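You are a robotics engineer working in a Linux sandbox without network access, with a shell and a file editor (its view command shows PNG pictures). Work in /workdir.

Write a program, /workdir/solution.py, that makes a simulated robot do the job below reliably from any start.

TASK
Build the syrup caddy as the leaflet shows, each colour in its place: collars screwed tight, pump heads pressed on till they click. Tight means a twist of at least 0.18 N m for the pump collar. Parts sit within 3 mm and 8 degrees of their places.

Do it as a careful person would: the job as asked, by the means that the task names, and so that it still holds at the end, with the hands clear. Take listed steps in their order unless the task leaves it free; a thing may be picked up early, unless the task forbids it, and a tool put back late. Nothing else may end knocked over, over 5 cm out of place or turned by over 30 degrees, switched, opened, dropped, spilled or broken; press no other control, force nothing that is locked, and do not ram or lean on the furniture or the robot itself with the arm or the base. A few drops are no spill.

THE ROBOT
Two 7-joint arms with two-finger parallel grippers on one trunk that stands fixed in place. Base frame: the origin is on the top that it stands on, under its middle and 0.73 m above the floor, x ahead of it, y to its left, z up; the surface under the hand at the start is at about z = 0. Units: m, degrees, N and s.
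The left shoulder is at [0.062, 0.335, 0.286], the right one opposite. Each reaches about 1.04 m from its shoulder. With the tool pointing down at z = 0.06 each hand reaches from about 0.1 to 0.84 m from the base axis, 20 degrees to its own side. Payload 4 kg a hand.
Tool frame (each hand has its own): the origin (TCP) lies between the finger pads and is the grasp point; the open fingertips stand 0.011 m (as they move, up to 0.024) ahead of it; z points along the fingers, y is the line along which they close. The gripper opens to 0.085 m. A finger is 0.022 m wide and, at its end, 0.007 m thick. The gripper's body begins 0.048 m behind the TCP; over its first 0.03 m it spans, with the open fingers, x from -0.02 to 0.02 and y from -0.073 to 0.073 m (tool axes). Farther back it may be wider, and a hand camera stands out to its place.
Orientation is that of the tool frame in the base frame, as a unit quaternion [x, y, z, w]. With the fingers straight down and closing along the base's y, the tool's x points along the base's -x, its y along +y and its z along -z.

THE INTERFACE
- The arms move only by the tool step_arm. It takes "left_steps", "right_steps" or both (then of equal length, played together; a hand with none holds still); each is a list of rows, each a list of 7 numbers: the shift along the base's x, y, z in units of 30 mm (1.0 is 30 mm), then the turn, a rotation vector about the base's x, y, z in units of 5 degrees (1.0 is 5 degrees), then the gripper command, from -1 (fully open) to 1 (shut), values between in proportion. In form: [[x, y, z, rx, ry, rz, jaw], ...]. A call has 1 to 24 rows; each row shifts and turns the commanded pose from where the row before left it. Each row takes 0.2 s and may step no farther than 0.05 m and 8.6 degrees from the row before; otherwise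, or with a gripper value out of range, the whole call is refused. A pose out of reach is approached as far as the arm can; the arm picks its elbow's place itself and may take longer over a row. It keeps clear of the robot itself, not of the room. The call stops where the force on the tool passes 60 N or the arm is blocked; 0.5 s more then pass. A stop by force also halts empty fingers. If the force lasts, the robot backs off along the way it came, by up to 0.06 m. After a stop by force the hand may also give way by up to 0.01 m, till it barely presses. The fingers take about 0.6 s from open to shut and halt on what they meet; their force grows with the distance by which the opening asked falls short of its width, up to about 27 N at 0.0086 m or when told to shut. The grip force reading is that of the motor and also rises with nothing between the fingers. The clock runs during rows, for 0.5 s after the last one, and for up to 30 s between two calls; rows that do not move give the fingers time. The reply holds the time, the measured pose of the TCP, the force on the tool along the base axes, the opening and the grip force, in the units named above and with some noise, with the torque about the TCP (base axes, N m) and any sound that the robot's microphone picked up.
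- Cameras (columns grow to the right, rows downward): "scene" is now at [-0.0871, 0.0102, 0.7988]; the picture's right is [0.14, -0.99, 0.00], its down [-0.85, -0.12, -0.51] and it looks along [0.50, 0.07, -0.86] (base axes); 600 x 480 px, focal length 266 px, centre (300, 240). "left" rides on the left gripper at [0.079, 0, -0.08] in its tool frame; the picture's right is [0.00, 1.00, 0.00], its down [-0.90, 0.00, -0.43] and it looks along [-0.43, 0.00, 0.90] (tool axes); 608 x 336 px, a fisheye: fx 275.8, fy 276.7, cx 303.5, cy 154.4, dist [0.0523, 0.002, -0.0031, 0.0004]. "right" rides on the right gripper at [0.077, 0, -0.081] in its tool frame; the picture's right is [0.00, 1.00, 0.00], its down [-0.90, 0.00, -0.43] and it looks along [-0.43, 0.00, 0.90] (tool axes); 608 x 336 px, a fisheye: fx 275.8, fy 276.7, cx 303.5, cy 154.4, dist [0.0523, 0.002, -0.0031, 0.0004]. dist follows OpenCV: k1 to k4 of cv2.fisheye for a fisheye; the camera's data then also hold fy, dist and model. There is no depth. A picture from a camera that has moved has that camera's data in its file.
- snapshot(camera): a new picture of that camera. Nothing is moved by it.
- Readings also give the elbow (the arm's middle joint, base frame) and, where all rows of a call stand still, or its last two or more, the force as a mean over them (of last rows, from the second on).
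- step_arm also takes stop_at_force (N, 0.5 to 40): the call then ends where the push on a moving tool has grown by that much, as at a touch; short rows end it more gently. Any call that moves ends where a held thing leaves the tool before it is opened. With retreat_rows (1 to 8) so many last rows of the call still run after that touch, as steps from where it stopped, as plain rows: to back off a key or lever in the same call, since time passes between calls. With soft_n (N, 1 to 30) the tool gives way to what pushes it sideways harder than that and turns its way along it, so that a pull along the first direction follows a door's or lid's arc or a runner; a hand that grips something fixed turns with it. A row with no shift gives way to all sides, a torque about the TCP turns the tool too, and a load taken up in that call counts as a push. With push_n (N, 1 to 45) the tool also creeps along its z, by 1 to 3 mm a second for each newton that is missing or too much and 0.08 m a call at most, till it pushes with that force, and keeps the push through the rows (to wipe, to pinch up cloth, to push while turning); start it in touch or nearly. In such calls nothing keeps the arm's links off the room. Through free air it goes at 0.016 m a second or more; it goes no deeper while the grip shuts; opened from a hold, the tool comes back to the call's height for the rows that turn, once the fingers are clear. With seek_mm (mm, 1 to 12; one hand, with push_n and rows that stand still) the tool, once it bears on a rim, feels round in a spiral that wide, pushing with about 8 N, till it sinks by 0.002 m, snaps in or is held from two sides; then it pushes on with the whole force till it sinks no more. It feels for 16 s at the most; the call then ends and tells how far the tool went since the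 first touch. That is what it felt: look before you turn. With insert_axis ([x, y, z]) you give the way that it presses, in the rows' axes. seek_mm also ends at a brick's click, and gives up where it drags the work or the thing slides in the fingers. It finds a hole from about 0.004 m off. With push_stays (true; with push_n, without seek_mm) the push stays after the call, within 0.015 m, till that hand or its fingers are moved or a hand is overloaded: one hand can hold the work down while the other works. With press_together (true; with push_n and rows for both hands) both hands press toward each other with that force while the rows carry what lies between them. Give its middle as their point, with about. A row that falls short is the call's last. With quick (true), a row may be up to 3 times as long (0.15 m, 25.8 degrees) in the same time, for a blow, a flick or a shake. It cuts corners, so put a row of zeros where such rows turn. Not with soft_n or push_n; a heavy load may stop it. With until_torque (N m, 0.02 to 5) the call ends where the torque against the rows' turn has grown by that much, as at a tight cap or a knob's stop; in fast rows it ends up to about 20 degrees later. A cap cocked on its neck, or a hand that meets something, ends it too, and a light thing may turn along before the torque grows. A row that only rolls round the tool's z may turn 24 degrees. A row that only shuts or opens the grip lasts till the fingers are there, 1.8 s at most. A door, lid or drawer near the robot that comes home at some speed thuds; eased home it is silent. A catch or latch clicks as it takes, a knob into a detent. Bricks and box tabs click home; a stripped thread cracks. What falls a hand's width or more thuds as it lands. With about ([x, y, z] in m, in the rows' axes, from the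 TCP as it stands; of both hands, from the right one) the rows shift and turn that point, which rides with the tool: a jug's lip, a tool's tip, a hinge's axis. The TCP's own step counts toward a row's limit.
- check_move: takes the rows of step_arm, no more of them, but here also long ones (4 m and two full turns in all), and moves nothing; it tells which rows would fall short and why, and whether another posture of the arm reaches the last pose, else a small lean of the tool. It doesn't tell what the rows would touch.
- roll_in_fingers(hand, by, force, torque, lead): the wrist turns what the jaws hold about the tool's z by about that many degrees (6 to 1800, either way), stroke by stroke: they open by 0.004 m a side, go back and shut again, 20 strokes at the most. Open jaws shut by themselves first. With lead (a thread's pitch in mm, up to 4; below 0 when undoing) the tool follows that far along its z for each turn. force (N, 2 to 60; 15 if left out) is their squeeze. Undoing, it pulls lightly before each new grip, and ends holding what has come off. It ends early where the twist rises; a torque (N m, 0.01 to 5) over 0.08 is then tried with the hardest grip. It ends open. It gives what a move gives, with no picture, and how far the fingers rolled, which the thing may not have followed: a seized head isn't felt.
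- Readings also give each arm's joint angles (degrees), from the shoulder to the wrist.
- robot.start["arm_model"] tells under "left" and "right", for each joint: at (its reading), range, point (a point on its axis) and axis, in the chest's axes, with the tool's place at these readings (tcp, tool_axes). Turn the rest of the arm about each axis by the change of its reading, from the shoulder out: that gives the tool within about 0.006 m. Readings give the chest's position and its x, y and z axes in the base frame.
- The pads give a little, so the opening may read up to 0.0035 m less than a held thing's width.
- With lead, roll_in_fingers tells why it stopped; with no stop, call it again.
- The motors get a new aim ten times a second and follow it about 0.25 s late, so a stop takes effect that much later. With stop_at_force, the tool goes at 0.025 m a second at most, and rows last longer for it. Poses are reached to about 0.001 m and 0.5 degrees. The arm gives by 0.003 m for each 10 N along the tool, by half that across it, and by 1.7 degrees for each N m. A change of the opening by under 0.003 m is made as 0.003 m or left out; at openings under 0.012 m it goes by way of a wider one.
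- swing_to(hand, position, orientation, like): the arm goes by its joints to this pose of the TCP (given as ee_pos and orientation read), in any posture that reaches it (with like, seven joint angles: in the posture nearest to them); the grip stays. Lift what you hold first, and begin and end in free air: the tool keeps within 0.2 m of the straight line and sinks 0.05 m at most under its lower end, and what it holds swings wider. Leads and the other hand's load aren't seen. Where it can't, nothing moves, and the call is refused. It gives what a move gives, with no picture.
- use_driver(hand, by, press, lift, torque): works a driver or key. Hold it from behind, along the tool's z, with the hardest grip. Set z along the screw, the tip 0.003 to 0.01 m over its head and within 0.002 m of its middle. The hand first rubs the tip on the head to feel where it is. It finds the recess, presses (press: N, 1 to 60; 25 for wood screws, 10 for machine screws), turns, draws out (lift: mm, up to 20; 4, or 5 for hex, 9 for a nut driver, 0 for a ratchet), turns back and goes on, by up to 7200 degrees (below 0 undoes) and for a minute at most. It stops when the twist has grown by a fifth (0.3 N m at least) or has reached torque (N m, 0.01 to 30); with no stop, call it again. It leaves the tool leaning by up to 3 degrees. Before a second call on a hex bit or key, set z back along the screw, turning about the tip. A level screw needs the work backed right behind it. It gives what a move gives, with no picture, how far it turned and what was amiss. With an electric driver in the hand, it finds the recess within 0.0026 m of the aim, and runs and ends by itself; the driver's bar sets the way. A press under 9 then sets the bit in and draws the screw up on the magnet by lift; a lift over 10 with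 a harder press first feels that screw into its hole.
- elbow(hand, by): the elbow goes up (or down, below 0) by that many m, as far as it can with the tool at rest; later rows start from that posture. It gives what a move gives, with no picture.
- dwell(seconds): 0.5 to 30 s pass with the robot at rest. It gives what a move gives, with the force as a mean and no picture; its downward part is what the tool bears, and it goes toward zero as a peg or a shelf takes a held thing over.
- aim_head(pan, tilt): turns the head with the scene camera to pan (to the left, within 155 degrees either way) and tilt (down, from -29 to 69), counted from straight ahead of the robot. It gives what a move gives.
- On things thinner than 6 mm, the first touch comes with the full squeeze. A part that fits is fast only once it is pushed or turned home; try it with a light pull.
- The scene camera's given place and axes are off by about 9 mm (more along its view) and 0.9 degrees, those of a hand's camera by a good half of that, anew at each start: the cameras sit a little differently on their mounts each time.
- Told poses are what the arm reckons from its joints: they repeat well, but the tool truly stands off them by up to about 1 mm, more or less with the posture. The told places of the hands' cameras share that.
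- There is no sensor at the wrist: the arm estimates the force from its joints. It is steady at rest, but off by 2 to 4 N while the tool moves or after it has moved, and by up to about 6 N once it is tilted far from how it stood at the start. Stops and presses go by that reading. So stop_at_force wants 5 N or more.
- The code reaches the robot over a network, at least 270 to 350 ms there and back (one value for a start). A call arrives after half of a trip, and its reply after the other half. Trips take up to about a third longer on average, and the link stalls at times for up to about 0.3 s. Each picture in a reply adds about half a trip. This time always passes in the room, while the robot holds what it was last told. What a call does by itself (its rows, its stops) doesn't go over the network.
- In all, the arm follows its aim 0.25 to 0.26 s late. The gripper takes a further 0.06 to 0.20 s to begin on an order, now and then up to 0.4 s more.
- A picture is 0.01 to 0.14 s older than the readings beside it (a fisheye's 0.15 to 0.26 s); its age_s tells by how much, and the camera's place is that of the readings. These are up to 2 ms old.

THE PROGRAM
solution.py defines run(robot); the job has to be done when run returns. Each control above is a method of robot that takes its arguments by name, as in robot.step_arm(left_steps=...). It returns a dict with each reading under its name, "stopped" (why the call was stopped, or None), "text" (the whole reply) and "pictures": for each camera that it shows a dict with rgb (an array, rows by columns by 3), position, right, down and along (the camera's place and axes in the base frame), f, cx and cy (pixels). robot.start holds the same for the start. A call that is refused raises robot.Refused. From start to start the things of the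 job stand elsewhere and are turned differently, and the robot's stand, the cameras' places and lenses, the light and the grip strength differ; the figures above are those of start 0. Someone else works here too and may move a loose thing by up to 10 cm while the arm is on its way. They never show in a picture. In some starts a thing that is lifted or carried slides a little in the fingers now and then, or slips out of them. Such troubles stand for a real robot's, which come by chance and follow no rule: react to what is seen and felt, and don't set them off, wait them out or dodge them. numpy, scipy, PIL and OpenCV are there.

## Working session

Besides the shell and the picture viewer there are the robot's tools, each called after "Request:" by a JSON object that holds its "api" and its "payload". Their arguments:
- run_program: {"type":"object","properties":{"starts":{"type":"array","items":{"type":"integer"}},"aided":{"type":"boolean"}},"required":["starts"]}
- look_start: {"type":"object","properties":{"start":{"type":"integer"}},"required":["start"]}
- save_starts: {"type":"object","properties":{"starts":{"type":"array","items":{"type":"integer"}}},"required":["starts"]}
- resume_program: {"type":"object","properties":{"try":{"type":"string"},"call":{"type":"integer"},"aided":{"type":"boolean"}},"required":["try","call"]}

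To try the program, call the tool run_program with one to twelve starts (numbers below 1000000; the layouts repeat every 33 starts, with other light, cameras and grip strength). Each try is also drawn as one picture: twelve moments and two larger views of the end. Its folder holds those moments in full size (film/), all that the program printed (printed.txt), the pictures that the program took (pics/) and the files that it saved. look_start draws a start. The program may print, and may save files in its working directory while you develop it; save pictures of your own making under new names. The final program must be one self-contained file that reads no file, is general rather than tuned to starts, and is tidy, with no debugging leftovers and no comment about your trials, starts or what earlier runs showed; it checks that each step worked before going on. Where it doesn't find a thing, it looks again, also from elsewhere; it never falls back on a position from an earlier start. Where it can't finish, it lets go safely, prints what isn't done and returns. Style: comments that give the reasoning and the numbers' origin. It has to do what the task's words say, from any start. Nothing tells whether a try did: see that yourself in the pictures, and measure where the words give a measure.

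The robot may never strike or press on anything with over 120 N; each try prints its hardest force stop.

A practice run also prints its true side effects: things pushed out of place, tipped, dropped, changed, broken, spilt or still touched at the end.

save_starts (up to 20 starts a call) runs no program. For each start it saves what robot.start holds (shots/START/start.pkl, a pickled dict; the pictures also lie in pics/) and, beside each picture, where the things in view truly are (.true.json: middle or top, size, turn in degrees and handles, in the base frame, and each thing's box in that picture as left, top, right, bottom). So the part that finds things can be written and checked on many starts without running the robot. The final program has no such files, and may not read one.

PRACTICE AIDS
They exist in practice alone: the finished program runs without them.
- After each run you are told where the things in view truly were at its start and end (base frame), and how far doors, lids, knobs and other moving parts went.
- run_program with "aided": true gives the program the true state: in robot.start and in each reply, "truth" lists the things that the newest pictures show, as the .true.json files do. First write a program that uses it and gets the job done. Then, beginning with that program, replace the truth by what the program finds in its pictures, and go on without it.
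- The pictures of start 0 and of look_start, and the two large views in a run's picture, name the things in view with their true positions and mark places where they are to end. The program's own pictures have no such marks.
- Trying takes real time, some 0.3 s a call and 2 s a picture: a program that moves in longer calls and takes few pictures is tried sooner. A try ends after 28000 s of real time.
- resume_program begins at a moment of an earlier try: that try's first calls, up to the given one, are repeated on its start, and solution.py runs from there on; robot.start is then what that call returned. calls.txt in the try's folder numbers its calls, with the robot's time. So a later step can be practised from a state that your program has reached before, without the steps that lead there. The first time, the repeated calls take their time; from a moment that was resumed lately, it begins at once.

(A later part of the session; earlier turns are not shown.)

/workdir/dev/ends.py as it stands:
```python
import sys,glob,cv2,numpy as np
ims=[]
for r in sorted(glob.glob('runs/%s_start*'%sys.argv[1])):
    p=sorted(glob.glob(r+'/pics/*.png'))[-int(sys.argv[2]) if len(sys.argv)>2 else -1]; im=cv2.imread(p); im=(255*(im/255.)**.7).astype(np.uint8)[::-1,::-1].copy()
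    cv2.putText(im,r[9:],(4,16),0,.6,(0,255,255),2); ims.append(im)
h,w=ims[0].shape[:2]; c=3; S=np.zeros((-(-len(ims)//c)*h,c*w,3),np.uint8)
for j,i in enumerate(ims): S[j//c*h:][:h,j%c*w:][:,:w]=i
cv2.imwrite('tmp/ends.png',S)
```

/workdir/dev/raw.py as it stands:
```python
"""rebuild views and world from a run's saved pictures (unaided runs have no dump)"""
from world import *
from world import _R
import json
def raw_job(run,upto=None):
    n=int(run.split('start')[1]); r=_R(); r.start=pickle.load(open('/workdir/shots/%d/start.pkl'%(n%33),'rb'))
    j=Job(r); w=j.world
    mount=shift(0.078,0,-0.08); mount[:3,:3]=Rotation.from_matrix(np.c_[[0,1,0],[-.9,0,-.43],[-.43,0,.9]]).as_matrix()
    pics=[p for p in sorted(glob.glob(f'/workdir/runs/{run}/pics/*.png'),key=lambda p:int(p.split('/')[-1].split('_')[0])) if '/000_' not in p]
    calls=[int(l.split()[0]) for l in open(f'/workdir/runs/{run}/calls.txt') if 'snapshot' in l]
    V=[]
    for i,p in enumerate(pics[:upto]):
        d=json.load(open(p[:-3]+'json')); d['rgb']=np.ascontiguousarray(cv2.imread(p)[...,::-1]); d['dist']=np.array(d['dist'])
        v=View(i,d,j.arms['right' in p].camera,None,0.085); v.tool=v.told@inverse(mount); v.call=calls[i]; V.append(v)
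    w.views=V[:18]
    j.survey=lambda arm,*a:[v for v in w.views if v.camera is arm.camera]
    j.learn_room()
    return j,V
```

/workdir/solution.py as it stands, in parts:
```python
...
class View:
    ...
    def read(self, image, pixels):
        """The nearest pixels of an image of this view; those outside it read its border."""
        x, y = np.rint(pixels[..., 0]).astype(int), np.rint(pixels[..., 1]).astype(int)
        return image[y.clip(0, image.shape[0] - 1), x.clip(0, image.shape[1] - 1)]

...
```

```bash
cd /workdir; W=150 sh dev/L 047_start246 1200 1700 'step_arm|swing_to' | head -90
```

```text
1211 CK 0 call 407
1211 > build_in (ginger plate)
1211 > find (ginger plate)
1211 > look_at ([ 0.3308 -0.2987  0.0186])
1223 = recognise (ginger plate True [ 0.3308 -0.2987  0.0186]) -> 0.7678 [334.4 -290.6 11.6|t89.9 y-16.0]
1223 = to_pick (ginger plate) -> (left G(2, 270, 90)) 
1223 = is_stuck (ginger plate) -> False 
1223 = to_pick (ginger plate) -> (left G(2, 270, 90)) 
1223 = is_stuck (ginger plate) -> False 
1223 = in_the_way (ginger plate ()) -> None 
1223 = to_pick (ginger plate) -> (left G(2, 270, 90)) 
1245 fit ginger plate v101 [334.4 -290.6 11.6|t89.9 y-16.0] -> [336.7 -290.8 10.8|t89.5 y-16.8] share 0.88
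1245 fit ginger plate v101 [336.5 -291.0 11.4|t89.4 y-16.5] -> [336.6 -291.0 11.3|t89.4 y-16.6] share 0.84
1245 = confirm (ginger plate v101) -> True [336.6 -291.0 11.3|t89.4 y-16.6]
1259 fit ginger plate v102 [336.4 -289.9 201.5|t89.7 y-16.7] -> [336.3 -290.3 201.1|t89.4 y-16.9] share 0.54
1259 search ginger plate v102 [336.4 -289.9 201.5|t89.7 y-16.7] -> [336.6 -289.7 200.4|t90.1 y-16.7] share 0.58
1259 = measure_held (left) -> v102 [336.3 -290.3 201.1|t89.4 y-16.9] inhand [-10.4 -0.0 19.9|t90.3 y-89.8]
1259 = to_go_on (left False) -> (pass G(1, 0, 0)) 
1259 > hand_over (left G(1, 0, 0))
1266 fit ginger plate v103 [360.4 -70.3 359.9|t42.3 y-26.4] -> [360.5 -70.7 359.6|t41.4 y-26.5] share 0.59
1266 search ginger plate v103 [360.4 -70.3 359.9|t42.3 y-26.4] -> [360.5 -70.9 358.5|t42.0 y-26.1] share 0.63
1266 = measure_held (left) -> v103 [360.5 -70.7 359.6|t41.4 y-26.5] inhand [-10.5 -0.2 20.5|t91.2 y-89.7]
1299 fit ginger plate v104 [360.5 -70.7 359.6|t41.4 y-26.5] -> [360.9 -70.9 359.7|t41.3 y-26.7] share 0.56
1299 search ginger plate v104 [360.5 -70.7 359.6|t41.4 y-26.5] -> [365.9 -68.8 356.4|t41.6 y-26.0] share 0.63
1299 = measure_held (right) -> v104 [360.9 -70.9 359.7|t41.3 y-26.7] inhand [-1.2 0.7 42.6|t179.8 y-179.8]
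1299 = to_go_on (right False) -> (stage [190.0 0.0 0.0|t0.0 y0.0]) 
1299 > set_down (right [190.0 0.0 0.0|t0.0 y0.0])
1299 > insert (right [190.0 0.0 0.0|t0.0 y0.0] False)
1318 fit ginger plate v105 [189.6 0.2 30.1|t0.1 y-0.4] -> [189.4 0.0 30.1|t0.2 y0.1] share 0.64
1318 search ginger plate v105 [189.6 0.2 30.1|t0.1 y-0.4] -> [190.3 0.7 26.5|t3.1 y1.5] share 0.69
1318 = measure_held (right) -> v105 [189.4 0.0 30.1|t0.2 y0.1] inhand [-1.0 0.6 42.6|t179.6 y179.7]
1318 ROOM ginger plate 0.39 gap 19.3
1322 = lower (right [190.0 0.0 0.0|t0.0 y0.0] 0.009 8) -> None high -0.4
1325 = to_pick (ginger plate) -> (left G(0, 25, 90)) 
1348 = confirm (ginger plate v108) -> True [189.4 2.5 0.1|t0.9 y0.0]
1359 fit ginger plate v109 [188.9 2.0 201.9|t0.6 y-0.1] -> [189.0 2.0 201.5|t0.6 y0.2] share 0.81
1359 search ginger plate v109 [188.9 2.0 201.9|t0.6 y-0.1] -> [188.6 3.7 200.2|t2.5 y0.2] share 0.86
1359 = measure_held (left) -> v109 [189.0 2.0 201.5|t0.6 y0.2] inhand [11.1 -0.1 37.4|t155.0 y-90.3]
1359 = to_go_on (left False) -> (build [294.5 -129.7 12.7|t0.1 y-86.5]) 
1359 > insert (left [294.5 -129.7 12.7|t0.1 y-86.5] True)
1373 fit ginger plate v110 [294.4 -129.3 41.3|t0.3 y-86.3] -> [294.2 -128.6 41.6|t1.1 y-86.3] share 0.68
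1373 search ginger plate v110 [294.4 -129.3 41.3|t0.3 y-86.3] -> [294.7 -128.3 41.1|t3.0 y-85.6] share 0.75
1373 = measure_held (left) -> v110 [294.2 -128.6 41.6|t1.1 y-86.3] inhand [11.0 0.6 37.1|t154.1 y-90.2]
1373 ROOM ginger plate 1.54 gap 4.8
1373 fit metal caddy v110 [329.1 -39.4 -0.3|t0.1 y-86.5] -> [332.3 -38.6 -0.2|t0.1 y-86.7] share 0.56
1373 = measure_seat (ginger plate v110) -> [297.5 -128.7 12.7|t0.1 y-86.7] caddy [332.3 -38.6 -0.3|t0.1 y-86.7]
1377 = lower (left [297.5 -128.7 12.7|t0.1 y-86.7] 0.009 8) -> None high 0.3
1380 fit metal caddy v111 [332.3 -38.6 -0.3|t0.1 y-86.7] -> [333.5 -38.5 -0.1|t0.1 y-86.5] share 0.60
1380 = measure_seat (ginger plate v111) -> [299.0 -128.8 12.7|t0.1 y-86.5] caddy [333.5 -38.5 -0.3|t0.1 y-86.5]
1380 fit ginger plate v111 [299.0 -128.8 12.7|t0.1 y-86.5] -> [300.4 -128.8 12.6|t1.1 y-87.3] share 0.87
1380 = check (ginger plate v111) -> None [300.4 -128.8 12.6|t1.1 y-87.3]
1380 CK 1 call 477
1380 > build_in (lime plate)
1380 = is_stuck (lime plate) -> False 
1380 = is_stuck (lime plate) -> False 
1380 = in_the_way (lime plate ()) -> None 
1380 = to_pick (lime plate) -> (right G(0, 25, 90)) 
1401 = confirm (lime plate v113) -> True [338.6 -382.8 9.8|t0.3 y90.0]
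1411 fit lime plate v114 [338.2 -383.1 201.3|t0.4 y90.0] -> [339.9 -383.1 200.0|t0.3 y90.0] share 0.54
1411 search lime plate v114 [338.2 -383.1 201.3|t0.4 y90.0] -> [335.5 -383.0 196.7|t0.9 y90.6] share 0.90
1411 = measure_held (right) -> v114 [339.9 -383.1 200.0|t0.3 y90.0] inhand [13.2 0.0 38.3|t155.2 y-89.9]
1411 BARE lime plate 4.618260249323418
1411 > set_down (right [190.0 0.0 0.0|t0.0 y180.0])
1411 > insert (right [190.0 0.0 0.0|t0.0 y180.0] False)
1434 fit lime plate v115 [189.9 -0.2 30.1|t0.1 y-179.8] -> [189.6 0.4 29.6|t0.5 y-180.0] share 0.60
1434 search lime plate v115 [189.9 -0.2 30.1|t0.1 y-179.8] -> [189.3 -6.0 24.7|t3.1 y179.0] share 0.84
1434 = measure_held (right) -> v115 [189.3 -6.0 24.7|t3.1 y179.0] inhand [10.2 -0.6 45.6|t152.1 y-89.2]
1434 ROOM lime plate 0.72 gap 22.6
1436 fit lime plate v116 [190.4 0.6 28.9|t0.1 y-180.0] -> [190.4 0.3 28.8|t0.3 y-180.0] share 0.84
1436 search lime plate v116 [190.4 0.6 28.9|t0.1 y-180.0] -> [190.8 -1.1 27.9|t1.6 y179.6] share 0.85
1436 = measure_held (right) -> v116 [190.4 0.3 28.8|t0.3 y-180.0] inhand [10.0 -0.5 45.9|t152.4 y-89.2]
1436 ROOM lime plate 0.70 gap 22.7
1442 = lower (right [190.0 0.0 0.0|t0.0 y180.0] 0.009 8) -> None high -1.5
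1445 = to_pick (lime plate) -> (right G(0, 25, 90)) 
1448 = confirm (lime plate v119) -> True [189.3 3.0 -0.8|t1.1 y-178.5]
1460 fit lime plate v120 [189.3 2.2 200.7|t1.5 y-178.7] -> [188.6 2.8 201.0|t0.4 y-179.3] share 0.76
1460 search lime plate v120 [189.3 2.2 200.7|t1.5 y-178.7] -> [188.4 3.4 201.4|t0.3 y-178.8] share 0.84
1460 = measure_held (right) -> v120 [188.6 2.8 201.0|t0.4 y-179.3] inhand [11.1 -0.7 37.4|t153.5 y-89.4]
1460 = to_go_on (right False) -> (build [288.2 46.9 12.7|t0.1 y-86.5]) 
1460 > insert (right [288.2 46.9 12.7|t0.1 y-86.5] True)
1474 fit lime plate v121 [288.0 47.1 42.1|t0.1 y-86.6] -> [287.5 47.0 42.0|t0.7 y-86.3] share 0.69
1474 search lime plate v121 [288.0 47.1 42.1|t0.1 y-86.6] -> [288.5 46.7 41.3|t3.1 y-86.1] share 0.69
1474 = measure_held (right) -> v121 [287.5 47.0 42.0|t0.7 y-86.3] inhand [11.6 -0.8 37.2|t152.8 y-89.8]
1474 ROOM lime plate 1.55 gap 5.1
1474 fit metal caddy v121 [333.5 -38.5 -0.3|t0.1 y-86.5] -> [331.0 -40.3 -0.1|t0.1 y-86.6] share 0.57
1474 = measure_seat (lime plate v121) -> [285.8 45.1 12.7|t0.1 y-86.6] caddy [331.0 -40.3 -0.3|t0.1 y-86.6]
1478 = lower (right [285.8 45.1 12.7|t0.1 y-86.6] 0.009 8) -> None high -0.1
1481 fit metal caddy v122 [331.0 -40.3 -0.3|t0.1 y-86.6] -> [330.8 -39.9 -0.0|t0.1 y-86.7] share 0.60
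1481 = measure_seat (lime plate v122) -> [285.8 45.6 12.6|t0.1 y-86.7] caddy [330.8 -39.9 -0.3|t0.1 y-86.7]
1481 fit lime plate v122 [285.8 45.6 12.6|t0.1 y-86.7] -> [286.3 46.2 13.0|t1.0 y-86.6] share 0.83
```

```bash
cd /workdir; cat src/p*.py > solution.py; cp solution.py tmp/final_v11.py; python3 -c "import ast;ast.parse(open('solution.py').read())"; grep -n "open(\|pickle\|truth" solution.py
```

```text
(no output)
```

Request:
{"api": "run_program", "payload": {"starts": [254,255,256,257,258,259,260,261,262,263,264,265], "aided": false}}

```text
start 254: the program ran to its end; ended at 1263 s after 420 calls; force stops 0; side effects: none; picture: runs/048_start254/film.png
truly, at the start (base frame, m): syrup caddy middle [0.38, 0.0, 0.023], turned -90.0 degrees; lime pump bottle middle [0.49, 0.122, 0.053], turned -129.0 degrees; syrup pump middle [0.303, -0.23, 0.078], turned -87.0 degrees; lime name plate middle [0.396, -0.345, 0.027], turned -87.0 degrees; mango pump bottle middle [0.162, 0.344, 0.053], turned -39.0 degrees; syrup pump middle [0.389, -0.226, 0.078], turned -87.0 degrees; mango name plate middle [0.482, -0.34, 0.027], turned -87.0 degrees; ginger pump bottle middle [0.374, 0.204, 0.062], turned -50.0 degrees; syrup pump middle [0.475, -0.221, 0.078], turned -87.0 degrees; ginger name plate middle [0.31, -0.349, 0.027], turned -87.0 degrees; pump collar middle [0.253, 0.011, 0.011], turned -35.0 degrees; pump head middle [0.306, -0.284, 0.021], turned 84.0 degrees; pump collar middle [0.248, 0.451, 0.011], turned 3.0 degrees; pump head middle [0.216, -0.155, 0.012], turned 144.0 degrees; pump collar middle [0.498, -0.072, 0.011], turned -118.0 degrees; pump head middle [0.391, -0.283, 0.021], turned -87.0 degrees
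truly, at the end (base frame, m): syrup caddy middle [0.38, 0.0, 0.023], turned -90.0 degrees; lime pump bottle middle [0.397, 0.087, 0.066], turned -90.0 degrees; syrup pump middle [0.396, -0.087, 0.092], turned -44.0 degrees; lime name plate middle [0.34, 0.088, 0.031], turned 90.0 degrees; mango pump bottle middle [0.396, 0.0, 0.066], turned -90.0 degrees; syrup pump middle [0.397, 0.0, 0.092], turned -86.0 degrees; mango name plate middle [0.34, 0.0, 0.031], turned 90.0 degrees; ginger pump bottle middle [0.396, -0.088, 0.066], turned -90.0 degrees; syrup pump middle [0.397, 0.087, 0.092], turned -52.0 degrees; ginger name plate middle [0.34, -0.088, 0.031], turned -89.0 degrees; pump collar middle [0.396, -0.088, 0.116], turned -41.0 degrees; pump head middle [0.384, 0.087, 0.162], turned -91.0 degrees; pump collar middle [0.397, 0.087, 0.116], turned 11.0 degrees; pump head middle [0.384, 0.001, 0.162], turned -92.0 degrees; pump collar middle [0.397, 0.0, 0.116], turned -25.0 degrees; pump head middle [0.383, -0.087, 0.162], turned -89.0 degrees
The caddy is built.

start 255: the program ran to its end; ended at 1527 s after 511 calls; force stops 0; side effects: none; picture: runs/048_start255/film.png
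truly, at the start (base frame, m): syrup caddy middle [0.33, -0.05, 0.023], turned -90.0 degrees; lime pump bottle middle [0.507, 0.243, 0.053], turned -127.0 degrees; syrup pump middle [0.254, -0.265, 0.078], turned -90.0 degrees; lime name plate middle [0.34, -0.384, 0.027], turned -90.0 degrees; mango pump bottle middle [0.446, 0.028, 0.053], turned 177.0 degrees; syrup pump middle [0.34, -0.265, 0.078], turned -90.0 degrees; mango name plate middle [0.426, -0.384, 0.027], turned -90.0 degrees; ginger pump bottle middle [0.148, 0.262, 0.057], turned 49.0 degrees; syrup pump middle [0.426, -0.265, 0.078], turned -90.0 degrees; ginger name plate middle [0.254, -0.384, 0.027], turned -90.0 degrees; pump collar middle [0.171, 0.154, 0.015], turned 173.0 degrees; pump head middle [0.097, -0.22, 0.012], turned 156.0 degrees; pump collar middle [0.307, 0.397, 0.011], turned 163.0 degrees; pump head middle [0.537, -0.36, 0.012], turned 85.0 degrees; pump collar middle [0.303, 0.131, 0.015], turned 46.0 degrees; pump head middle [0.339, -0.322, 0.021], turned -90.0 degrees
truly, at the end (base frame, m): syrup caddy middle [0.33, -0.05, 0.023], turned -90.0 degrees; lime pump bottle middle [0.346, 0.037, 0.066], turned 180.0 degrees; syrup pump middle [0.347, -0.138, 0.092], turned -30.0 degrees; lime name plate middle [0.29, 0.038, 0.031], turned 89.0 degrees; mango pump bottle middle [0.347, -0.05, 0.066], turned 90.0 degrees; mango name plate middle [0.29, -0.05, 0.031], turned 90.0 degrees; ginger pump bottle middle [0.346, -0.138, 0.066], turned 90.0 degrees; syrup pump middle [0.347, 0.038, 0.092], turned -31.0 degrees; ginger name plate middle [0.29, -0.138, 0.031], turned 90.0 degrees; pump collar middle [0.346, 0.037, 0.116], turned 146.0 degrees; pump head middle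 [0.334, 0.038, 0.162], turned -89.0 degrees; pump collar middle [0.347, -0.05, 0.116], turned 160.0 degrees; pump head middle [0.334, -0.05, 0.162], turned -89.0 degrees; pump collar middle [0.346, -0.138, 0.116], turned 1.0 degrees; pump head middle [0.334, -0.138, 0.162], turned -91.0 degrees
The caddy is built.

start 256: the program ran to its end; ended at 1443 s after 467 calls; force stops 0; side effects: none; picture: runs/048_start256/film.png
truly, at the start (base frame, m): syrup caddy middle [0.378, -0.001, 0.023], turned -92.0 degrees; lime pump bottle middle [0.489, 0.124, 0.053], turned -153.0 degrees; syrup pump middle [0.287, -0.2, 0.078], turned -90.0 degrees; lime name plate middle [0.373, -0.319, 0.027], turned -90.0 degrees; mango pump bottle middle [0.556, 0.433, 0.026], turned -149.0 degrees; syrup pump middle [0.373, -0.2, 0.078], turned -90.0 degrees; mango name plate middle [0.459, -0.32, 0.027], turned -90.0 degrees; ginger pump bottle middle [0.426, 0.437, 0.053], turned -179.0 degrees; syrup pump middle [0.459, -0.201, 0.078], turned -90.0 degrees; ginger name plate middle [0.287, -0.319, 0.027], turned -90.0 degrees; pump collar middle [0.256, 0.045, 0.011], turned 170.0 degrees; pump head middle [0.565, -0.273, 0.012], turned -10.0 degrees; pump collar middle [0.439, 0.325, 0.02], turned 122.0 degrees; pump head middle [0.424, -0.398, 0.012], turned 101.0 degrees; pump collar middle [0.322, 0.453, 0.011], turned -144.0 degrees; pump head middle [0.372, -0.257, 0.021], turned -90.0 degrees
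truly, at the end (base frame, m): syrup caddy middle [0.378, -0.001, 0.023], turned -92.0 degrees; lime pump bottle middle [0.398, 0.087, 0.066], turned 178.0 degrees; syrup pump middle [0.392, -0.089, 0.092], turned -64.0 degrees; lime name plate middle [0.341, 0.088, 0.031], turned 88.0 degrees; mango pump bottle middle [0.395, -0.001, 0.066], turned 88.0 degrees; syrup pump middle [0.394, -0.001, 0.092], turned -67.0 degrees; mango name plate middle [0.338, 0.0, 0.031], turned 88.0 degrees; ginger pump bottle middle [0.392, -0.089, 0.066], turned 88.0 degrees; syrup pump middle [0.398, 0.087, 0.092], turned -84.0 degrees; ginger name plate middle [0.335, -0.087, 0.031], turned 87.0 degrees; pump collar middle [0.392, -0.089, 0.116], turned 108.0 degrees; pump head middle [0.385, 0.088, 0.162], turned -94.0 degrees; pump collar middle [0.395, -0.001, 0.116], turned 76.0 degrees; pump head middle [0.381, 0.0, 0.162], turned -94.0 degrees; pump collar middle [0.398, 0.087, 0.116], turned -127.0 degrees; pump head middle [0.379, -0.088, 0.162], turned -91.0 degrees
Trying again: no way was found to get the black collar to its place.
The caddy is built.

start 257: the program ran to its end; ended at 1340 s after 445 calls; force stops 0; side effects: none; picture: runs/048_start257/film.png
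truly, at the start (base frame, m): syrup caddy middle [0.327, 0.036, 0.023], turned -92.0 degrees; lime pump bottle middle [0.396, 0.34, 0.062], turned -172.0 degrees; syrup pump middle [0.251, -0.169, 0.078], turned -90.0 degrees; lime name plate middle [0.336, -0.289, 0.027], turned -90.0 degrees; mango pump bottle middle [0.532, 0.409, 0.026], turned 89.0 degrees; syrup pump middle [0.337, -0.17, 0.078], turned -90.0 degrees; mango name plate middle [0.422, -0.29, 0.027], turned -90.0 degrees; ginger pump bottle middle [0.402, 0.49, 0.053], turned 168.0 degrees; syrup pump middle [0.423, -0.171, 0.078], turned -90.0 degrees; ginger name plate middle [0.25, -0.288, 0.027], turned -90.0 degrees; pump collar middle [0.14, 0.037, 0.011], turned -159.0 degrees; pump head middle [0.557, -0.293, 0.012], turned -150.0 degrees; pump collar middle [0.509, 0.348, 0.011], turned 91.0 degrees; pump head middle [0.443, -0.084, 0.012], turned 163.0 degrees; pump collar middle [0.429, 0.095, 0.011], turned 141.0 degrees; pump head middle [0.336, -0.227, 0.021], turned -90.0 degrees
truly, at the end (base frame, m): syrup caddy middle [0.327, 0.036, 0.023], turned -92.0 degrees; lime pump bottle middle [0.347, 0.124, 0.066], turned 178.0 degrees; syrup pump middle [0.344, 0.035, 0.092], turned -112.0 degrees; lime name plate middle [0.29, 0.126, 0.031], turned 88.0 degrees; mango pump bottle middle [0.343, 0.035, 0.066], turned 88.0 degrees; syrup pump middle [0.34, -0.053, 0.092], turned -78.0 degrees; mango name plate middle [0.287, 0.038, 0.031], turned 88.0 degrees; ginger pump bottle middle [0.34, -0.052, 0.066], turned 88.0 degrees; syrup pump middle [0.346, 0.124, 0.092], turned -94.0 degrees; ginger name plate middle [0.284, -0.05, 0.031], turned 88.0 degrees; pump collar middle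 [0.343, 0.035, 0.116], turned 174.0 degrees; pump head middle [0.333, 0.124, 0.162], turned -92.0 degrees; pump collar middle [0.347, 0.124, 0.116], turned 3.0 degrees; pump head middle [0.331, 0.036, 0.162], turned -93.0 degrees; pump collar middle [0.34, -0.052, 0.116], turned 88.0 degrees; pump head middle [0.327, -0.052, 0.162], turned -92.0 degrees
The caddy is built.

start 258: the program ran to its end; ended at 1470 s after 488 calls; force stops 0; side effects: none; picture: runs/048_start258/film.png
truly, at the start (base frame, m): syrup caddy middle [0.391, 0.007, 0.023], turned -116.0 degrees; lime pump bottle middle [0.468, 0.244, 0.062], turned 81.0 degrees; syrup pump middle [0.27, -0.204, 0.078], turned -91.0 degrees; lime name plate middle [0.355, -0.324, 0.027], turned -91.0 degrees; mango pump bottle middle [0.188, 0.333, 0.053], turned -6.0 degrees; syrup pump middle [0.356, -0.205, 0.078], turned -91.0 degrees; mango name plate middle [0.441, -0.325, 0.027], turned -91.0 degrees; ginger pump bottle middle [0.175, 0.429, 0.053], turned 52.0 degrees; syrup pump middle [0.442, -0.206, 0.078], turned -91.0 degrees; ginger name plate middle [0.269, -0.323, 0.027], turned -91.0 degrees; pump collar middle [0.202, -0.061, 0.011], turned -100.0 degrees; pump head middle [0.603, -0.342, 0.012], turned -179.0 degrees; pump collar middle [0.536, 0.247, 0.016], turned -176.0 degrees; pump head middle [0.294, -0.419, 0.012], turned 99.0 degrees; pump collar middle [0.503, 0.373, 0.02], turned -87.0 degrees; pump head middle [0.354, -0.262, 0.021], turned -91.0 degrees
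truly, at the end (base frame, m): syrup caddy middle [0.391, 0.007, 0.023], turned -116.0 degrees; lime pump bottle middle [0.444, 0.079, 0.066], turned 64.0 degrees; syrup pump middle [0.367, -0.08, 0.092], turned -43.0 degrees; lime name plate middle [0.393, 0.103, 0.031], turned 64.0 degrees; mango pump bottle middle [0.406, 0.0, 0.066], turned -26.0 degrees; syrup pump middle [0.444, 0.079, 0.092], turned -101.0 degrees; mango name plate middle [0.355, 0.025, 0.031], turned 64.0 degrees; ginger pump bottle middle [0.367, -0.08, 0.066], turned 64.0 degrees; syrup pump middle [0.405, 0.0, 0.092], turned -53.0 degrees; ginger name plate middle [0.317, -0.055, 0.031], turned 64.0 degrees; pump collar middle [0.367, -0.08, 0.116], turned -113.0 degrees; pump head middle [0.432, 0.085, 0.162], turned -116.0 degrees; pump collar middle [0.444, 0.079, 0.116], turned -22.0 degrees; pump head middle [0.394, 0.005, 0.162], turned -114.0 degrees; pump collar middle [0.406, 0.0, 0.116], turned -133.0 degrees; pump head middle [0.355, -0.074, 0.162], turned -116.0 degrees
Trying again: the black collar slipped out of the fingers.
The caddy is built.

start 259: the program ran to its end; ended at 1401 s after 473 calls; force stops 0; side effects: none; picture: runs/048_start259/film.png
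truly, at the start (base frame, m): syrup caddy middle [0.372, 0.058, 0.023], turned -95.0 degrees; lime pump bottle middle [0.189, 0.373, 0.053], turned -165.0 degrees; syrup pump middle [0.304, -0.165, 0.078], turned -90.0 degrees; lime name plate middle [0.39, -0.284, 0.027], turned -90.0 degrees; mango pump bottle middle [0.498, 0.138, 0.053], turned -80.0 degrees; syrup pump middle [0.39, -0.165, 0.078], turned -90.0 degrees; mango name plate middle [0.476, -0.284, 0.027], turned -90.0 degrees; ginger pump bottle middle [0.277, 0.48, 0.053], turned 156.0 degrees; syrup pump middle [0.476, -0.165, 0.078], turned -90.0 degrees; ginger name plate middle [0.304, -0.284, 0.027], turned -90.0 degrees; pump collar middle [0.265, 0.083, 0.011], turned 160.0 degrees; pump head middle [0.417, -0.386, 0.012], turned 72.0 degrees; pump collar middle [0.484, 0.275, 0.02], turned 25.0 degrees; pump head middle [0.11, -0.174, 0.012], turned -95.0 degrees; pump collar middle [0.5, 0.355, 0.02], turned -112.0 degrees; pump head middle [0.389, -0.222, 0.021], turned -90.0 degrees
truly, at the end (base frame, m): syrup caddy middle [0.372, 0.058, 0.023], turned -96.0 degrees; lime pump bottle middle [0.397, 0.145, 0.066], turned 174.0 degrees; syrup pump middle [0.38, -0.031, 0.092], turned -40.0 degrees; lime name plate middle [0.341, 0.15, 0.031], turned 84.0 degrees; mango pump bottle middle [0.388, 0.056, 0.066], turned -6.0 degrees; syrup pump middle [0.388, 0.056, 0.092], turned -51.0 degrees; mango name plate middle [0.332, 0.062, 0.031], turned 84.0 degrees; ginger pump bottle middle [0.379, -0.031, 0.066], turned -5.0 degrees; syrup pump middle [0.397, 0.145, 0.092], turned -65.0 degrees; ginger name plate middle [0.323, -0.025, 0.031], turned 84.0 degrees; pump collar middle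 [0.379, -0.031, 0.116], turned -124.0 degrees; pump head middle [0.384, 0.146, 0.162], turned -94.0 degrees; pump collar middle [0.388, 0.056, 0.116], turned 22.0 degrees; pump head middle [0.375, 0.058, 0.162], turned -97.0 degrees; pump collar middle [0.397, 0.145, 0.116], turned 180.0 degrees; pump head middle [0.367, -0.03, 0.162], turned -95.0 degrees
The caddy is built.

start 260: the program ran to its end; ended at 1490 s after 503 calls; force stops 0; side effects: none; picture: runs/048_start260/film.png
truly, at the start (base frame, m): syrup caddy middle [0.393, 0.042, 0.023], turned -91.0 degrees; lime pump bottle middle [0.44, 0.33, 0.062], turned 144.0 degrees; syrup pump middle [0.295, -0.16, 0.078], turned -98.0 degrees; lime name plate middle [0.362, -0.291, 0.027], turned -98.0 degrees; mango pump bottle middle [0.431, 0.186, 0.053], turned -179.0 degrees; syrup pump middle [0.38, -0.173, 0.078], turned -98.0 degrees; mango name plate middle [0.447, -0.303, 0.027], turned -98.0 degrees; ginger pump bottle middle [0.315, 0.492, 0.053], turned -77.0 degrees; syrup pump middle [0.465, -0.186, 0.078], turned -98.0 degrees; ginger name plate middle [0.277, -0.278, 0.027], turned -98.0 degrees; pump collar middle [0.271, 0.309, 0.02], turned -174.0 degrees; pump head middle [0.631, -0.206, 0.012], turned 66.0 degrees; pump collar middle [0.513, 0.37, 0.02], turned -167.0 degrees; pump head middle [0.246, -0.222, 0.021], turned -168.0 degrees; pump collar middle [0.213, 0.418, 0.011], turned -63.0 degrees; pump head middle [0.37, -0.229, 0.021], turned -98.0 degrees
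truly, at the end (base frame, m): syrup caddy middle [0.393, 0.042, 0.023], turned -91.0 degrees; lime pump bottle middle [0.411, 0.13, 0.066], turned 179.0 degrees; syrup pump middle [0.408, -0.047, 0.092], turned -60.0 degrees; lime name plate middle [0.355, 0.13, 0.031], turned 89.0 degrees; mango pump bottle middle [0.41, 0.041, 0.066], turned 89.0 degrees; syrup pump middle [0.409, 0.042, 0.092], turned -100.0 degrees; mango name plate middle [0.353, 0.042, 0.031], turned 89.0 degrees; ginger pump bottle middle [0.408, -0.047, 0.066], turned 179.0 degrees; syrup pump middle [0.411, 0.13, 0.092], turned -40.0 degrees; ginger name plate middle [0.352, -0.045, 0.031], turned -91.0 degrees; pump collar middle [0.408, -0.047, 0.116], turned 135.0 degrees; pump head middle [0.398, 0.13, 0.162], turned -90.0 degrees; pump collar middle [0.41, 0.041, 0.116], turned -177.0 degrees; pump head middle [0.396, 0.042, 0.162], turned -91.0 degrees; pump collar middle [0.411, 0.13, 0.116], turned -66.0 degrees; pump head middle [0.395, -0.046, 0.162], turned -93.0 degrees
The caddy is built.

start 261: the program ran to its end; ended at 1520 s after 523 calls; force stops 0; side effects: none; picture: runs/048_start261/film.png
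truly, at the start (base frame, m): syrup caddy middle [0.34, -0.027, 0.023], turned -102.0 degrees; lime pump bottle middle [0.426, 0.211, 0.062], turned -22.0 degrees; syrup pump middle [0.257, -0.249, 0.078], turned -90.0 degrees; lime name plate middle [0.344, -0.367, 0.027], turned -90.0 degrees; mango pump bottle middle [0.625, 0.238, 0.053], turned 109.0 degrees; syrup pump middle [0.343, -0.248, 0.078], turned -90.0 degrees; mango name plate middle [0.43, -0.366, 0.027], turned -90.0 degrees; ginger pump bottle middle [0.192, 0.399, 0.053], turned -172.0 degrees; syrup pump middle [0.429, -0.247, 0.078], turned -90.0 degrees; ginger name plate middle [0.258, -0.368, 0.027], turned -90.0 degrees; pump collar middle [0.177, 0.215, 0.011], turned -148.0 degrees; pump head middle [0.502, -0.303, 0.01], turned 76.0 degrees; pump collar middle [0.299, 0.206, 0.02], turned -69.0 degrees; pump head middle [0.148, -0.41, 0.012], turned -62.0 degrees; pump collar middle [0.51, 0.327, 0.011], turned -103.0 degrees; pump head middle [0.342, -0.305, 0.021], turned -90.0 degrees
truly, at the end (base frame, m): syrup caddy middle [0.339, -0.027, 0.023], turned -102.0 degrees; lime pump bottle middle [0.374, 0.055, 0.066], turned -12.0 degrees; syrup pump middle [0.337, -0.115, 0.092], turned -55.0 degrees; lime name plate middle [0.319, 0.067, 0.031], turned 77.0 degrees; mango pump bottle middle [0.355, -0.031, 0.066], turned 78.0 degrees; syrup pump middle [0.356, -0.03, 0.092], turned -95.0 degrees; mango name plate middle [0.3, -0.018, 0.031], turned 78.0 degrees; ginger pump bottle middle [0.337, -0.116, 0.066], turned -102.0 degrees; syrup pump middle [0.375, 0.055, 0.092], turned -15.0 degrees; ginger name plate middle [0.282, -0.104, 0.031], turned 77.0 degrees; pump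 collar middle [0.374, 0.055, 0.116], turned -162.0 degrees; pump head middle [0.362, 0.057, 0.162], turned -100.0 degrees; pump collar middle [0.337, -0.116, 0.116], turned -65.0 degrees; pump head middle [0.343, -0.028, 0.162], turned -103.0 degrees; pump collar middle [0.355, -0.031, 0.116], turned -148.0 degrees; pump head middle [0.324, -0.113, 0.162], turned -102.0 degrees
The caddy is built.

start 262: the program ran to its end; ended at 1372 s after 463 calls; force stops 0; side effects: none; picture: runs/048_start262/film.png
truly, at the start (base frame, m): syrup caddy middle [0.38, 0.0, 0.023], turned -90.0 degrees; lime pump bottle middle [0.192, 0.291, 0.053], turned -60.0 degrees; syrup pump middle [0.296, -0.199, 0.078], turned -91.0 degrees; lime name plate middle [0.381, -0.319, 0.027], turned -91.0 degrees; mango pump bottle middle [0.564, 0.298, 0.053], turned -24.0 degrees; syrup pump middle [0.382, -0.2, 0.078], turned -91.0 degrees; mango name plate middle [0.467, -0.32, 0.027], turned -91.0 degrees; ginger pump bottle middle [0.425, 0.439, 0.053], turned 144.0 degrees; syrup pump middle [0.468, -0.201, 0.078], turned -91.0 degrees; ginger name plate middle [0.295, -0.318, 0.027], turned -91.0 degrees; pump collar middle [0.335, 0.177, 0.016], turned 109.0 degrees; pump head middle [0.45, -0.412, 0.012], turned 29.0 degrees; pump collar middle [0.488, 0.083, 0.011], turned 18.0 degrees; pump head middle [0.23, -0.404, 0.012], turned -60.0 degrees; pump collar middle [0.284, 0.401, 0.016], turned 75.0 degrees; pump head middle [0.38, -0.257, 0.021], turned -91.0 degrees
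truly, at the end (base frame, m): syrup caddy middle [0.38, 0.0, 0.023], turned -90.0 degrees; lime pump bottle middle [0.397, 0.088, 0.066], turned -90.0 degrees; syrup pump middle [0.397, -0.089, 0.092], turned -93.0 degrees; lime name plate middle [0.34, 0.088, 0.031], turned 89.0 degrees; mango pump bottle middle [0.397, -0.001, 0.066], turned -90.0 degrees; syrup pump middle [0.397, 0.088, 0.092], turned -76.0 degrees; mango name plate middle [0.34, 0.0, 0.031], turned 90.0 degrees; ginger pump bottle middle [0.396, -0.089, 0.066], turned 90.0 degrees; syrup pump middle [0.396, 0.0, 0.092], turned -44.0 degrees; ginger name plate middle [0.34, -0.088, 0.031], turned 90.0 degrees; pump collar middle [0.396, -0.089, 0.116], turned 36.0 degrees; pump head middle [0.384, 0.089, 0.162], turned -91.0 degrees; pump collar middle [0.397, -0.001, 0.116], turned 31.0 degrees; pump head middle [0.383, 0.0, 0.162], turned -90.0 degrees; pump collar middle [0.397, 0.088, 0.116], turned 170.0 degrees; pump head middle [0.384, -0.089, 0.162], turned -91.0 degrees
The caddy is built.

start 263: the program ran to its end; ended at 1515 s after 508 calls; force stops 0; side effects: none; picture: runs/048_start263/film.png
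truly, at the start (base frame, m): syrup caddy middle [0.392, 0.007, 0.023], turned -89.0 degrees; lime pump bottle middle [0.475, 0.348, 0.062], turned -109.0 degrees; syrup pump middle [0.304, -0.215, 0.078], turned -90.0 degrees; lime name plate middle [0.39, -0.334, 0.027], turned -90.0 degrees; mango pump bottle middle [0.65, 0.313, 0.053], turned -7.0 degrees; syrup pump middle [0.39, -0.215, 0.078], turned -90.0 degrees; mango name plate middle [0.476, -0.334, 0.027], turned -90.0 degrees; ginger pump bottle middle [0.16, 0.325, 0.053], turned 78.0 degrees; syrup pump middle [0.476, -0.215, 0.078], turned -90.0 degrees; ginger name plate middle [0.304, -0.334, 0.027], turned -90.0 degrees; pump collar middle [0.299, 0.197, 0.02], turned 47.0 degrees; pump head middle [0.608, -0.294, 0.012], turned 51.0 degrees; pump collar middle [0.223, 0.45, 0.011], turned -155.0 degrees; pump head middle [0.197, -0.182, 0.012], turned 121.0 degrees; pump collar middle [0.389, 0.401, 0.016], turned -17.0 degrees; pump head middle [0.389, -0.272, 0.021], turned -90.0 degrees
truly, at the end (base frame, m): syrup caddy middle [0.392, 0.007, 0.023], turned -89.0 degrees; lime pump bottle middle [0.407, 0.096, 0.066], turned -179.0 degrees; syrup pump middle [0.408, 0.008, 0.092], turned -49.0 degrees; lime name plate middle [0.35, 0.095, 0.031], turned 90.0 degrees; mango pump bottle middle [0.408, 0.007, 0.066], turned 1.0 degrees; syrup pump middle [0.407, 0.096, 0.092], turned -33.0 degrees; mango name plate middle [0.351, 0.006, 0.031], turned 91.0 degrees; ginger pump bottle middle [0.409, -0.08, 0.066], turned 91.0 degrees; syrup pump middle [0.41, -0.081, 0.092], turned -88.0 degrees; ginger name plate middle [0.353, -0.082, 0.031], turned 91.0 degrees; pump collar middle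 [0.409, -0.08, 0.116], turned 3.0 degrees; pump head middle [0.394, 0.095, 0.162], turned -88.0 degrees; pump collar middle [0.407, 0.096, 0.116], turned -167.0 degrees; pump head middle [0.395, 0.008, 0.162], turned -90.0 degrees; pump collar middle [0.408, 0.007, 0.116], turned -30.0 degrees; pump head middle [0.397, -0.081, 0.162], turned -88.0 degrees
The caddy is built.

start 264: the program ran to its end; ended at 1348 s after 447 calls; force stops 0; side effects: none; picture: runs/048_start264/film.png
truly, at the start (base frame, m): syrup caddy middle [0.337, 0.064, 0.023], turned -99.0 degrees; lime pump bottle middle [0.422, 0.333, 0.062], turned 111.0 degrees; lime name plate middle [0.346, -0.265, 0.027], turned -88.0 degrees; mango pump bottle middle [0.35, 0.461, 0.062], turned 137.0 degrees; syrup pump middle [0.341, -0.146, 0.078], turned -88.0 degrees; mango name plate middle [0.432, -0.262, 0.027], turned -88.0 degrees; ginger pump bottle middle [0.333, 0.299, 0.062], turned -53.0 degrees; syrup pump middle [0.427, -0.143, 0.078], turned -88.0 degrees; ginger name plate middle [0.26, -0.268, 0.027], turned -88.0 degrees; pump collar middle [0.184, 0.306, 0.02], turned 113.0 degrees; pump head middle [0.486, -0.367, 0.012], turned -99.0 degrees; pump collar middle [0.454, -0.008, 0.011], turned -146.0 degrees; pump head middle [0.276, -0.359, 0.012], turned 76.0 degrees; pump collar middle [0.453, 0.127, 0.011], turned -112.0 degrees; pump head middle [0.343, -0.203, 0.021], turned -88.0 degrees; caddy leaflet middle [0.595, 0.05, 0.133], turned -90.0 degrees
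truly, at the end (base frame, m): syrup caddy middle [0.337, 0.064, 0.023], turned -99.0 degrees; lime pump bottle middle [0.367, 0.149, 0.066], turned 81.0 degrees; syrup pump middle [0.34, -0.026, 0.092], turned -81.0 degrees; lime name plate middle [0.311, 0.156, 0.031], turned 81.0 degrees; mango pump bottle middle [0.354, 0.061, 0.066], turned 81.0 degrees; syrup pump middle [0.354, 0.061, 0.092], turned -86.0 degrees; mango name plate middle [0.298, 0.07, 0.031], turned 81.0 degrees; ginger pump bottle middle [0.34, -0.026, 0.066], turned -99.0 degrees; syrup pump middle [0.367, 0.149, 0.092], turned -1.0 degrees; ginger name plate middle [0.285, -0.017, 0.031], turned 81.0 degrees; pump collar middle [0.367, 0.149, 0.116], turned 50.0 degrees; pump head middle [0.354, 0.151, 0.162], turned -98.0 degrees; pump collar middle [0.354, 0.061, 0.116], turned -160.0 degrees; pump head middle [0.341, 0.063, 0.162], turned -98.0 degrees; pump collar middle [0.34, -0.026, 0.116], turned 162.0 degrees; pump head middle [0.327, -0.024, 0.162], turned -100.0 degrees
The caddy is built.

start 265: the program ran to its end; ended at 1553 s after 543 calls; force stops 0; side effects: none; picture: runs/048_start265/film.png
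truly, at the start (base frame, m): syrup caddy middle [0.38, -0.05, 0.023], turned -90.0 degrees; lime pump bottle middle [0.487, 0.086, 0.053], turned -148.0 degrees; syrup pump middle [0.289, -0.261, 0.078], turned -92.0 degrees; lime name plate middle [0.37, -0.383, 0.027], turned -92.0 degrees; mango pump bottle middle [0.558, 0.357, 0.026], turned 96.0 degrees; syrup pump middle [0.375, -0.264, 0.078], turned -92.0 degrees; mango name plate middle [0.456, -0.386, 0.027], turned -92.0 degrees; ginger pump bottle middle [0.168, 0.224, 0.026], turned 101.0 degrees; syrup pump middle [0.461, -0.267, 0.078], turned -92.0 degrees; ginger name plate middle [0.284, -0.38, 0.027], turned -92.0 degrees; pump collar middle [0.219, 0.023, 0.011], turned 45.0 degrees; pump head middle [0.498, -0.09, 0.012], turned 153.0 degrees; pump collar middle [0.355, 0.144, 0.016], turned -32.0 degrees; pump head middle [0.612, -0.308, 0.012], turned 13.0 degrees; pump collar middle [0.431, 0.309, 0.02], turned -174.0 degrees; pump head middle [0.372, -0.321, 0.021], turned -92.0 degrees
truly, at the end (base frame, m): syrup caddy middle [0.38, -0.05, 0.023], turned -90.0 degrees; lime pump bottle middle [0.396, 0.038, 0.066], turned -180.0 degrees; syrup pump middle [0.396, -0.137, 0.092], turned -115.0 degrees; lime name plate middle [0.34, 0.038, 0.031], turned 90.0 degrees; mango pump bottle middle [0.396, -0.05, 0.066], turned 0.0 degrees; syrup pump middle [0.396, -0.05, 0.092], turned -47.0 degrees; mango name plate middle [0.34, -0.05, 0.031], turned 90.0 degrees; ginger pump bottle middle [0.396, -0.137, 0.066], turned 90.0 degrees; syrup pump middle [0.396, 0.038, 0.092], turned -78.0 degrees; ginger name plate middle [0.34, -0.138, 0.031], turned 89.0 degrees; pump collar middle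 [0.396, -0.05, 0.116], turned 62.0 degrees; pump head middle [0.383, 0.038, 0.162], turned -89.0 degrees; pump collar middle [0.396, -0.137, 0.116], turned -59.0 degrees; pump head middle [0.383, -0.05, 0.162], turned -89.0 degrees; pump collar middle [0.397, 0.038, 0.116], turned -133.0 degrees; pump head middle [0.383, -0.137, 0.162], turned -89.0 degrees
Trying again: the ginger bottle slipped out of the fingers.
The caddy is built.
```

```bash
cd /workdir; python3 dev/ends.py 048 3; cd dev; python3 leaf.py 048; cd ..; for s in 256 258 265; do echo $s; cat runs/048_start$s/printed.txt; done
```

```text
start254 0.87; start255 0.93; start256 0.87; start257 0.96; start258 0.97; start259 0.96; start260 0.94; start261 0.96; start262 0.87; start263 0.95; start264 0.96; start265 0.87; 256
Trying again: no way was found to get the black collar to its place.
The caddy is built.
258
Trying again: the black collar slipped out of the fingers.
The caddy is built.
265
Trying again: the ginger bottle slipped out of the fingers.
The caddy is built.
```

View /workdir/tmp/ends.png

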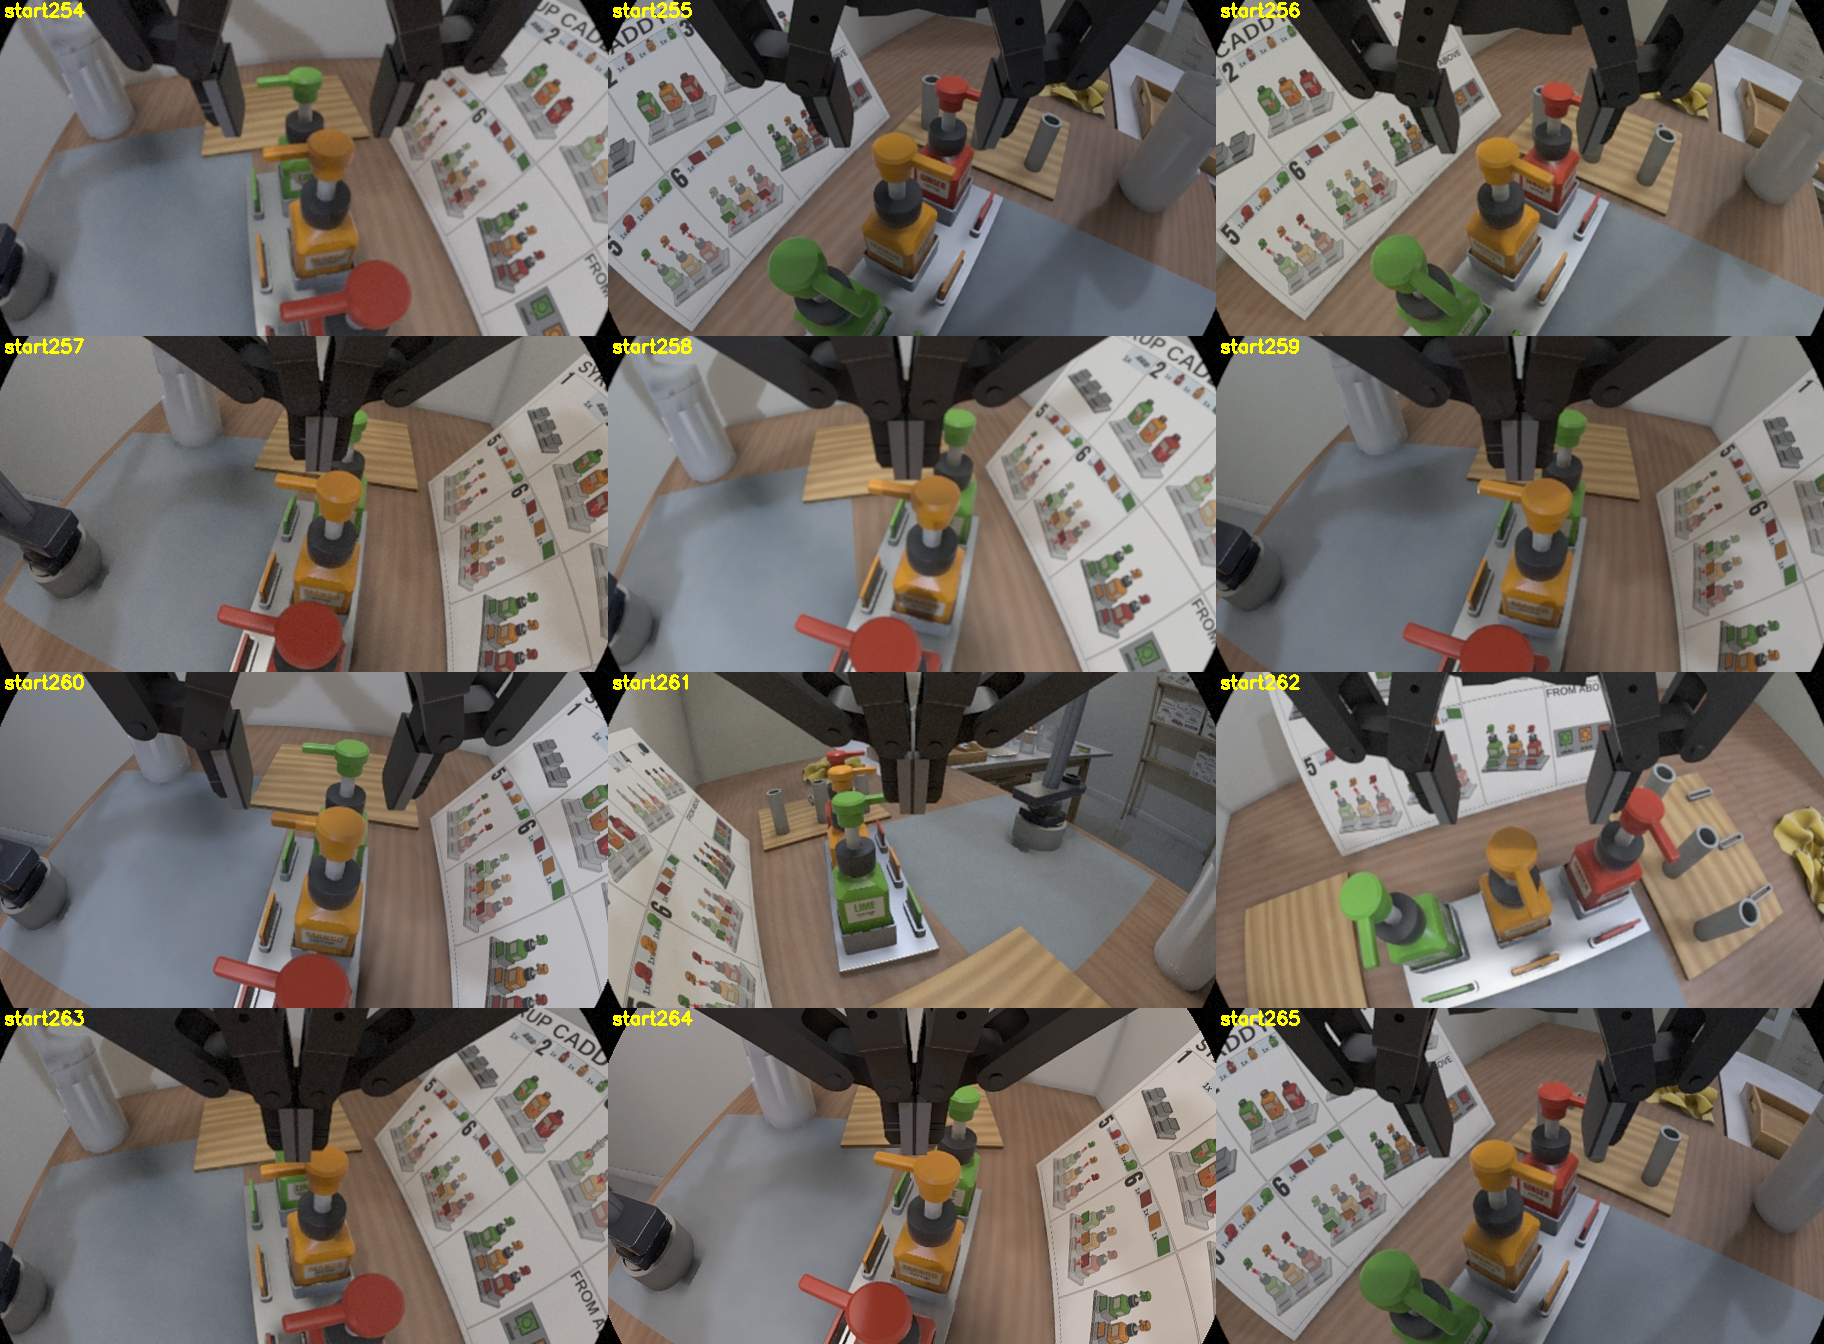

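```bash
cd /workdir; ls runs/048_start256 runs/046_start248/film | head -40; head -5 runs/048_start256/calls.txt; cat dev/some.py; for s in 256 258 265; do echo $s; ls runs/048_start$s/pics/*.png runs/048_start$s/pics/*.jpg 2>/dev/null | wc -l; grep -n -i "thud\|left the\|slip\|leaves\|fell" runs/048_start$s/calls.txt | cut -c1-260 | head; done
```

```text
runs/046_start248/film:
00_0s.png
01_37s.png
02_59s.png
03_132s.png
04_188s.png
05_265s.png
06_332s.png
07_459s.png
08_759s.png
09_1063s.png
10_1180s.png
11_1313s.png

runs/048_start256:
calls.txt
film
film.png
pics
printed.txt
solution.py
1 7.9 s swing_to
2 10.6 s swing_to
3 11.0 s snapshot
4 13.7 s swing_to
5 14.1 s snapshot
"""chosen pictures: some.py cols RUN:call,call ..."""
import sys,glob,cv2,numpy as np
ims=[]; cols=int(sys.argv[1])
for a in sys.argv[2:]:
    run,cs=a.split(':'); run=glob.glob(f'runs/{run[:3]}_start{run[4:]}')[0]
    calls=[int(l.split()[0]) for l in open(f'{run}/calls.txt') if 'snapshot' in l]
    pics=[p for p in sorted(glob.glob(f'{run}/pics/*.png'),key=lambda p:int(p.split('/')[-1].split('_')[0])) if '/000_' not in p]
    for c in cs.split(','):
        im=cv2.imread(pics[calls.index(int(c))])[:300,120:490]; im=(255*(im/255.)**.7).astype(np.uint8).copy(); cv2.putText(im,f'{run[-3:]} c{c}',(4,16),0,.6,(0,255,255),2); ims.append(im)
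h,w=ims[0].shape[:2]; S=np.zeros((-(-len(ims)//cols)*h,cols*w,3),np.uint8)
for j,i in enumerate(ims): S[j//cols*h:][:h,j%cols*w:][:,:w]=i
cv2.imwrite('tmp/pics.png',S)
256
116
258
120
265
129
```

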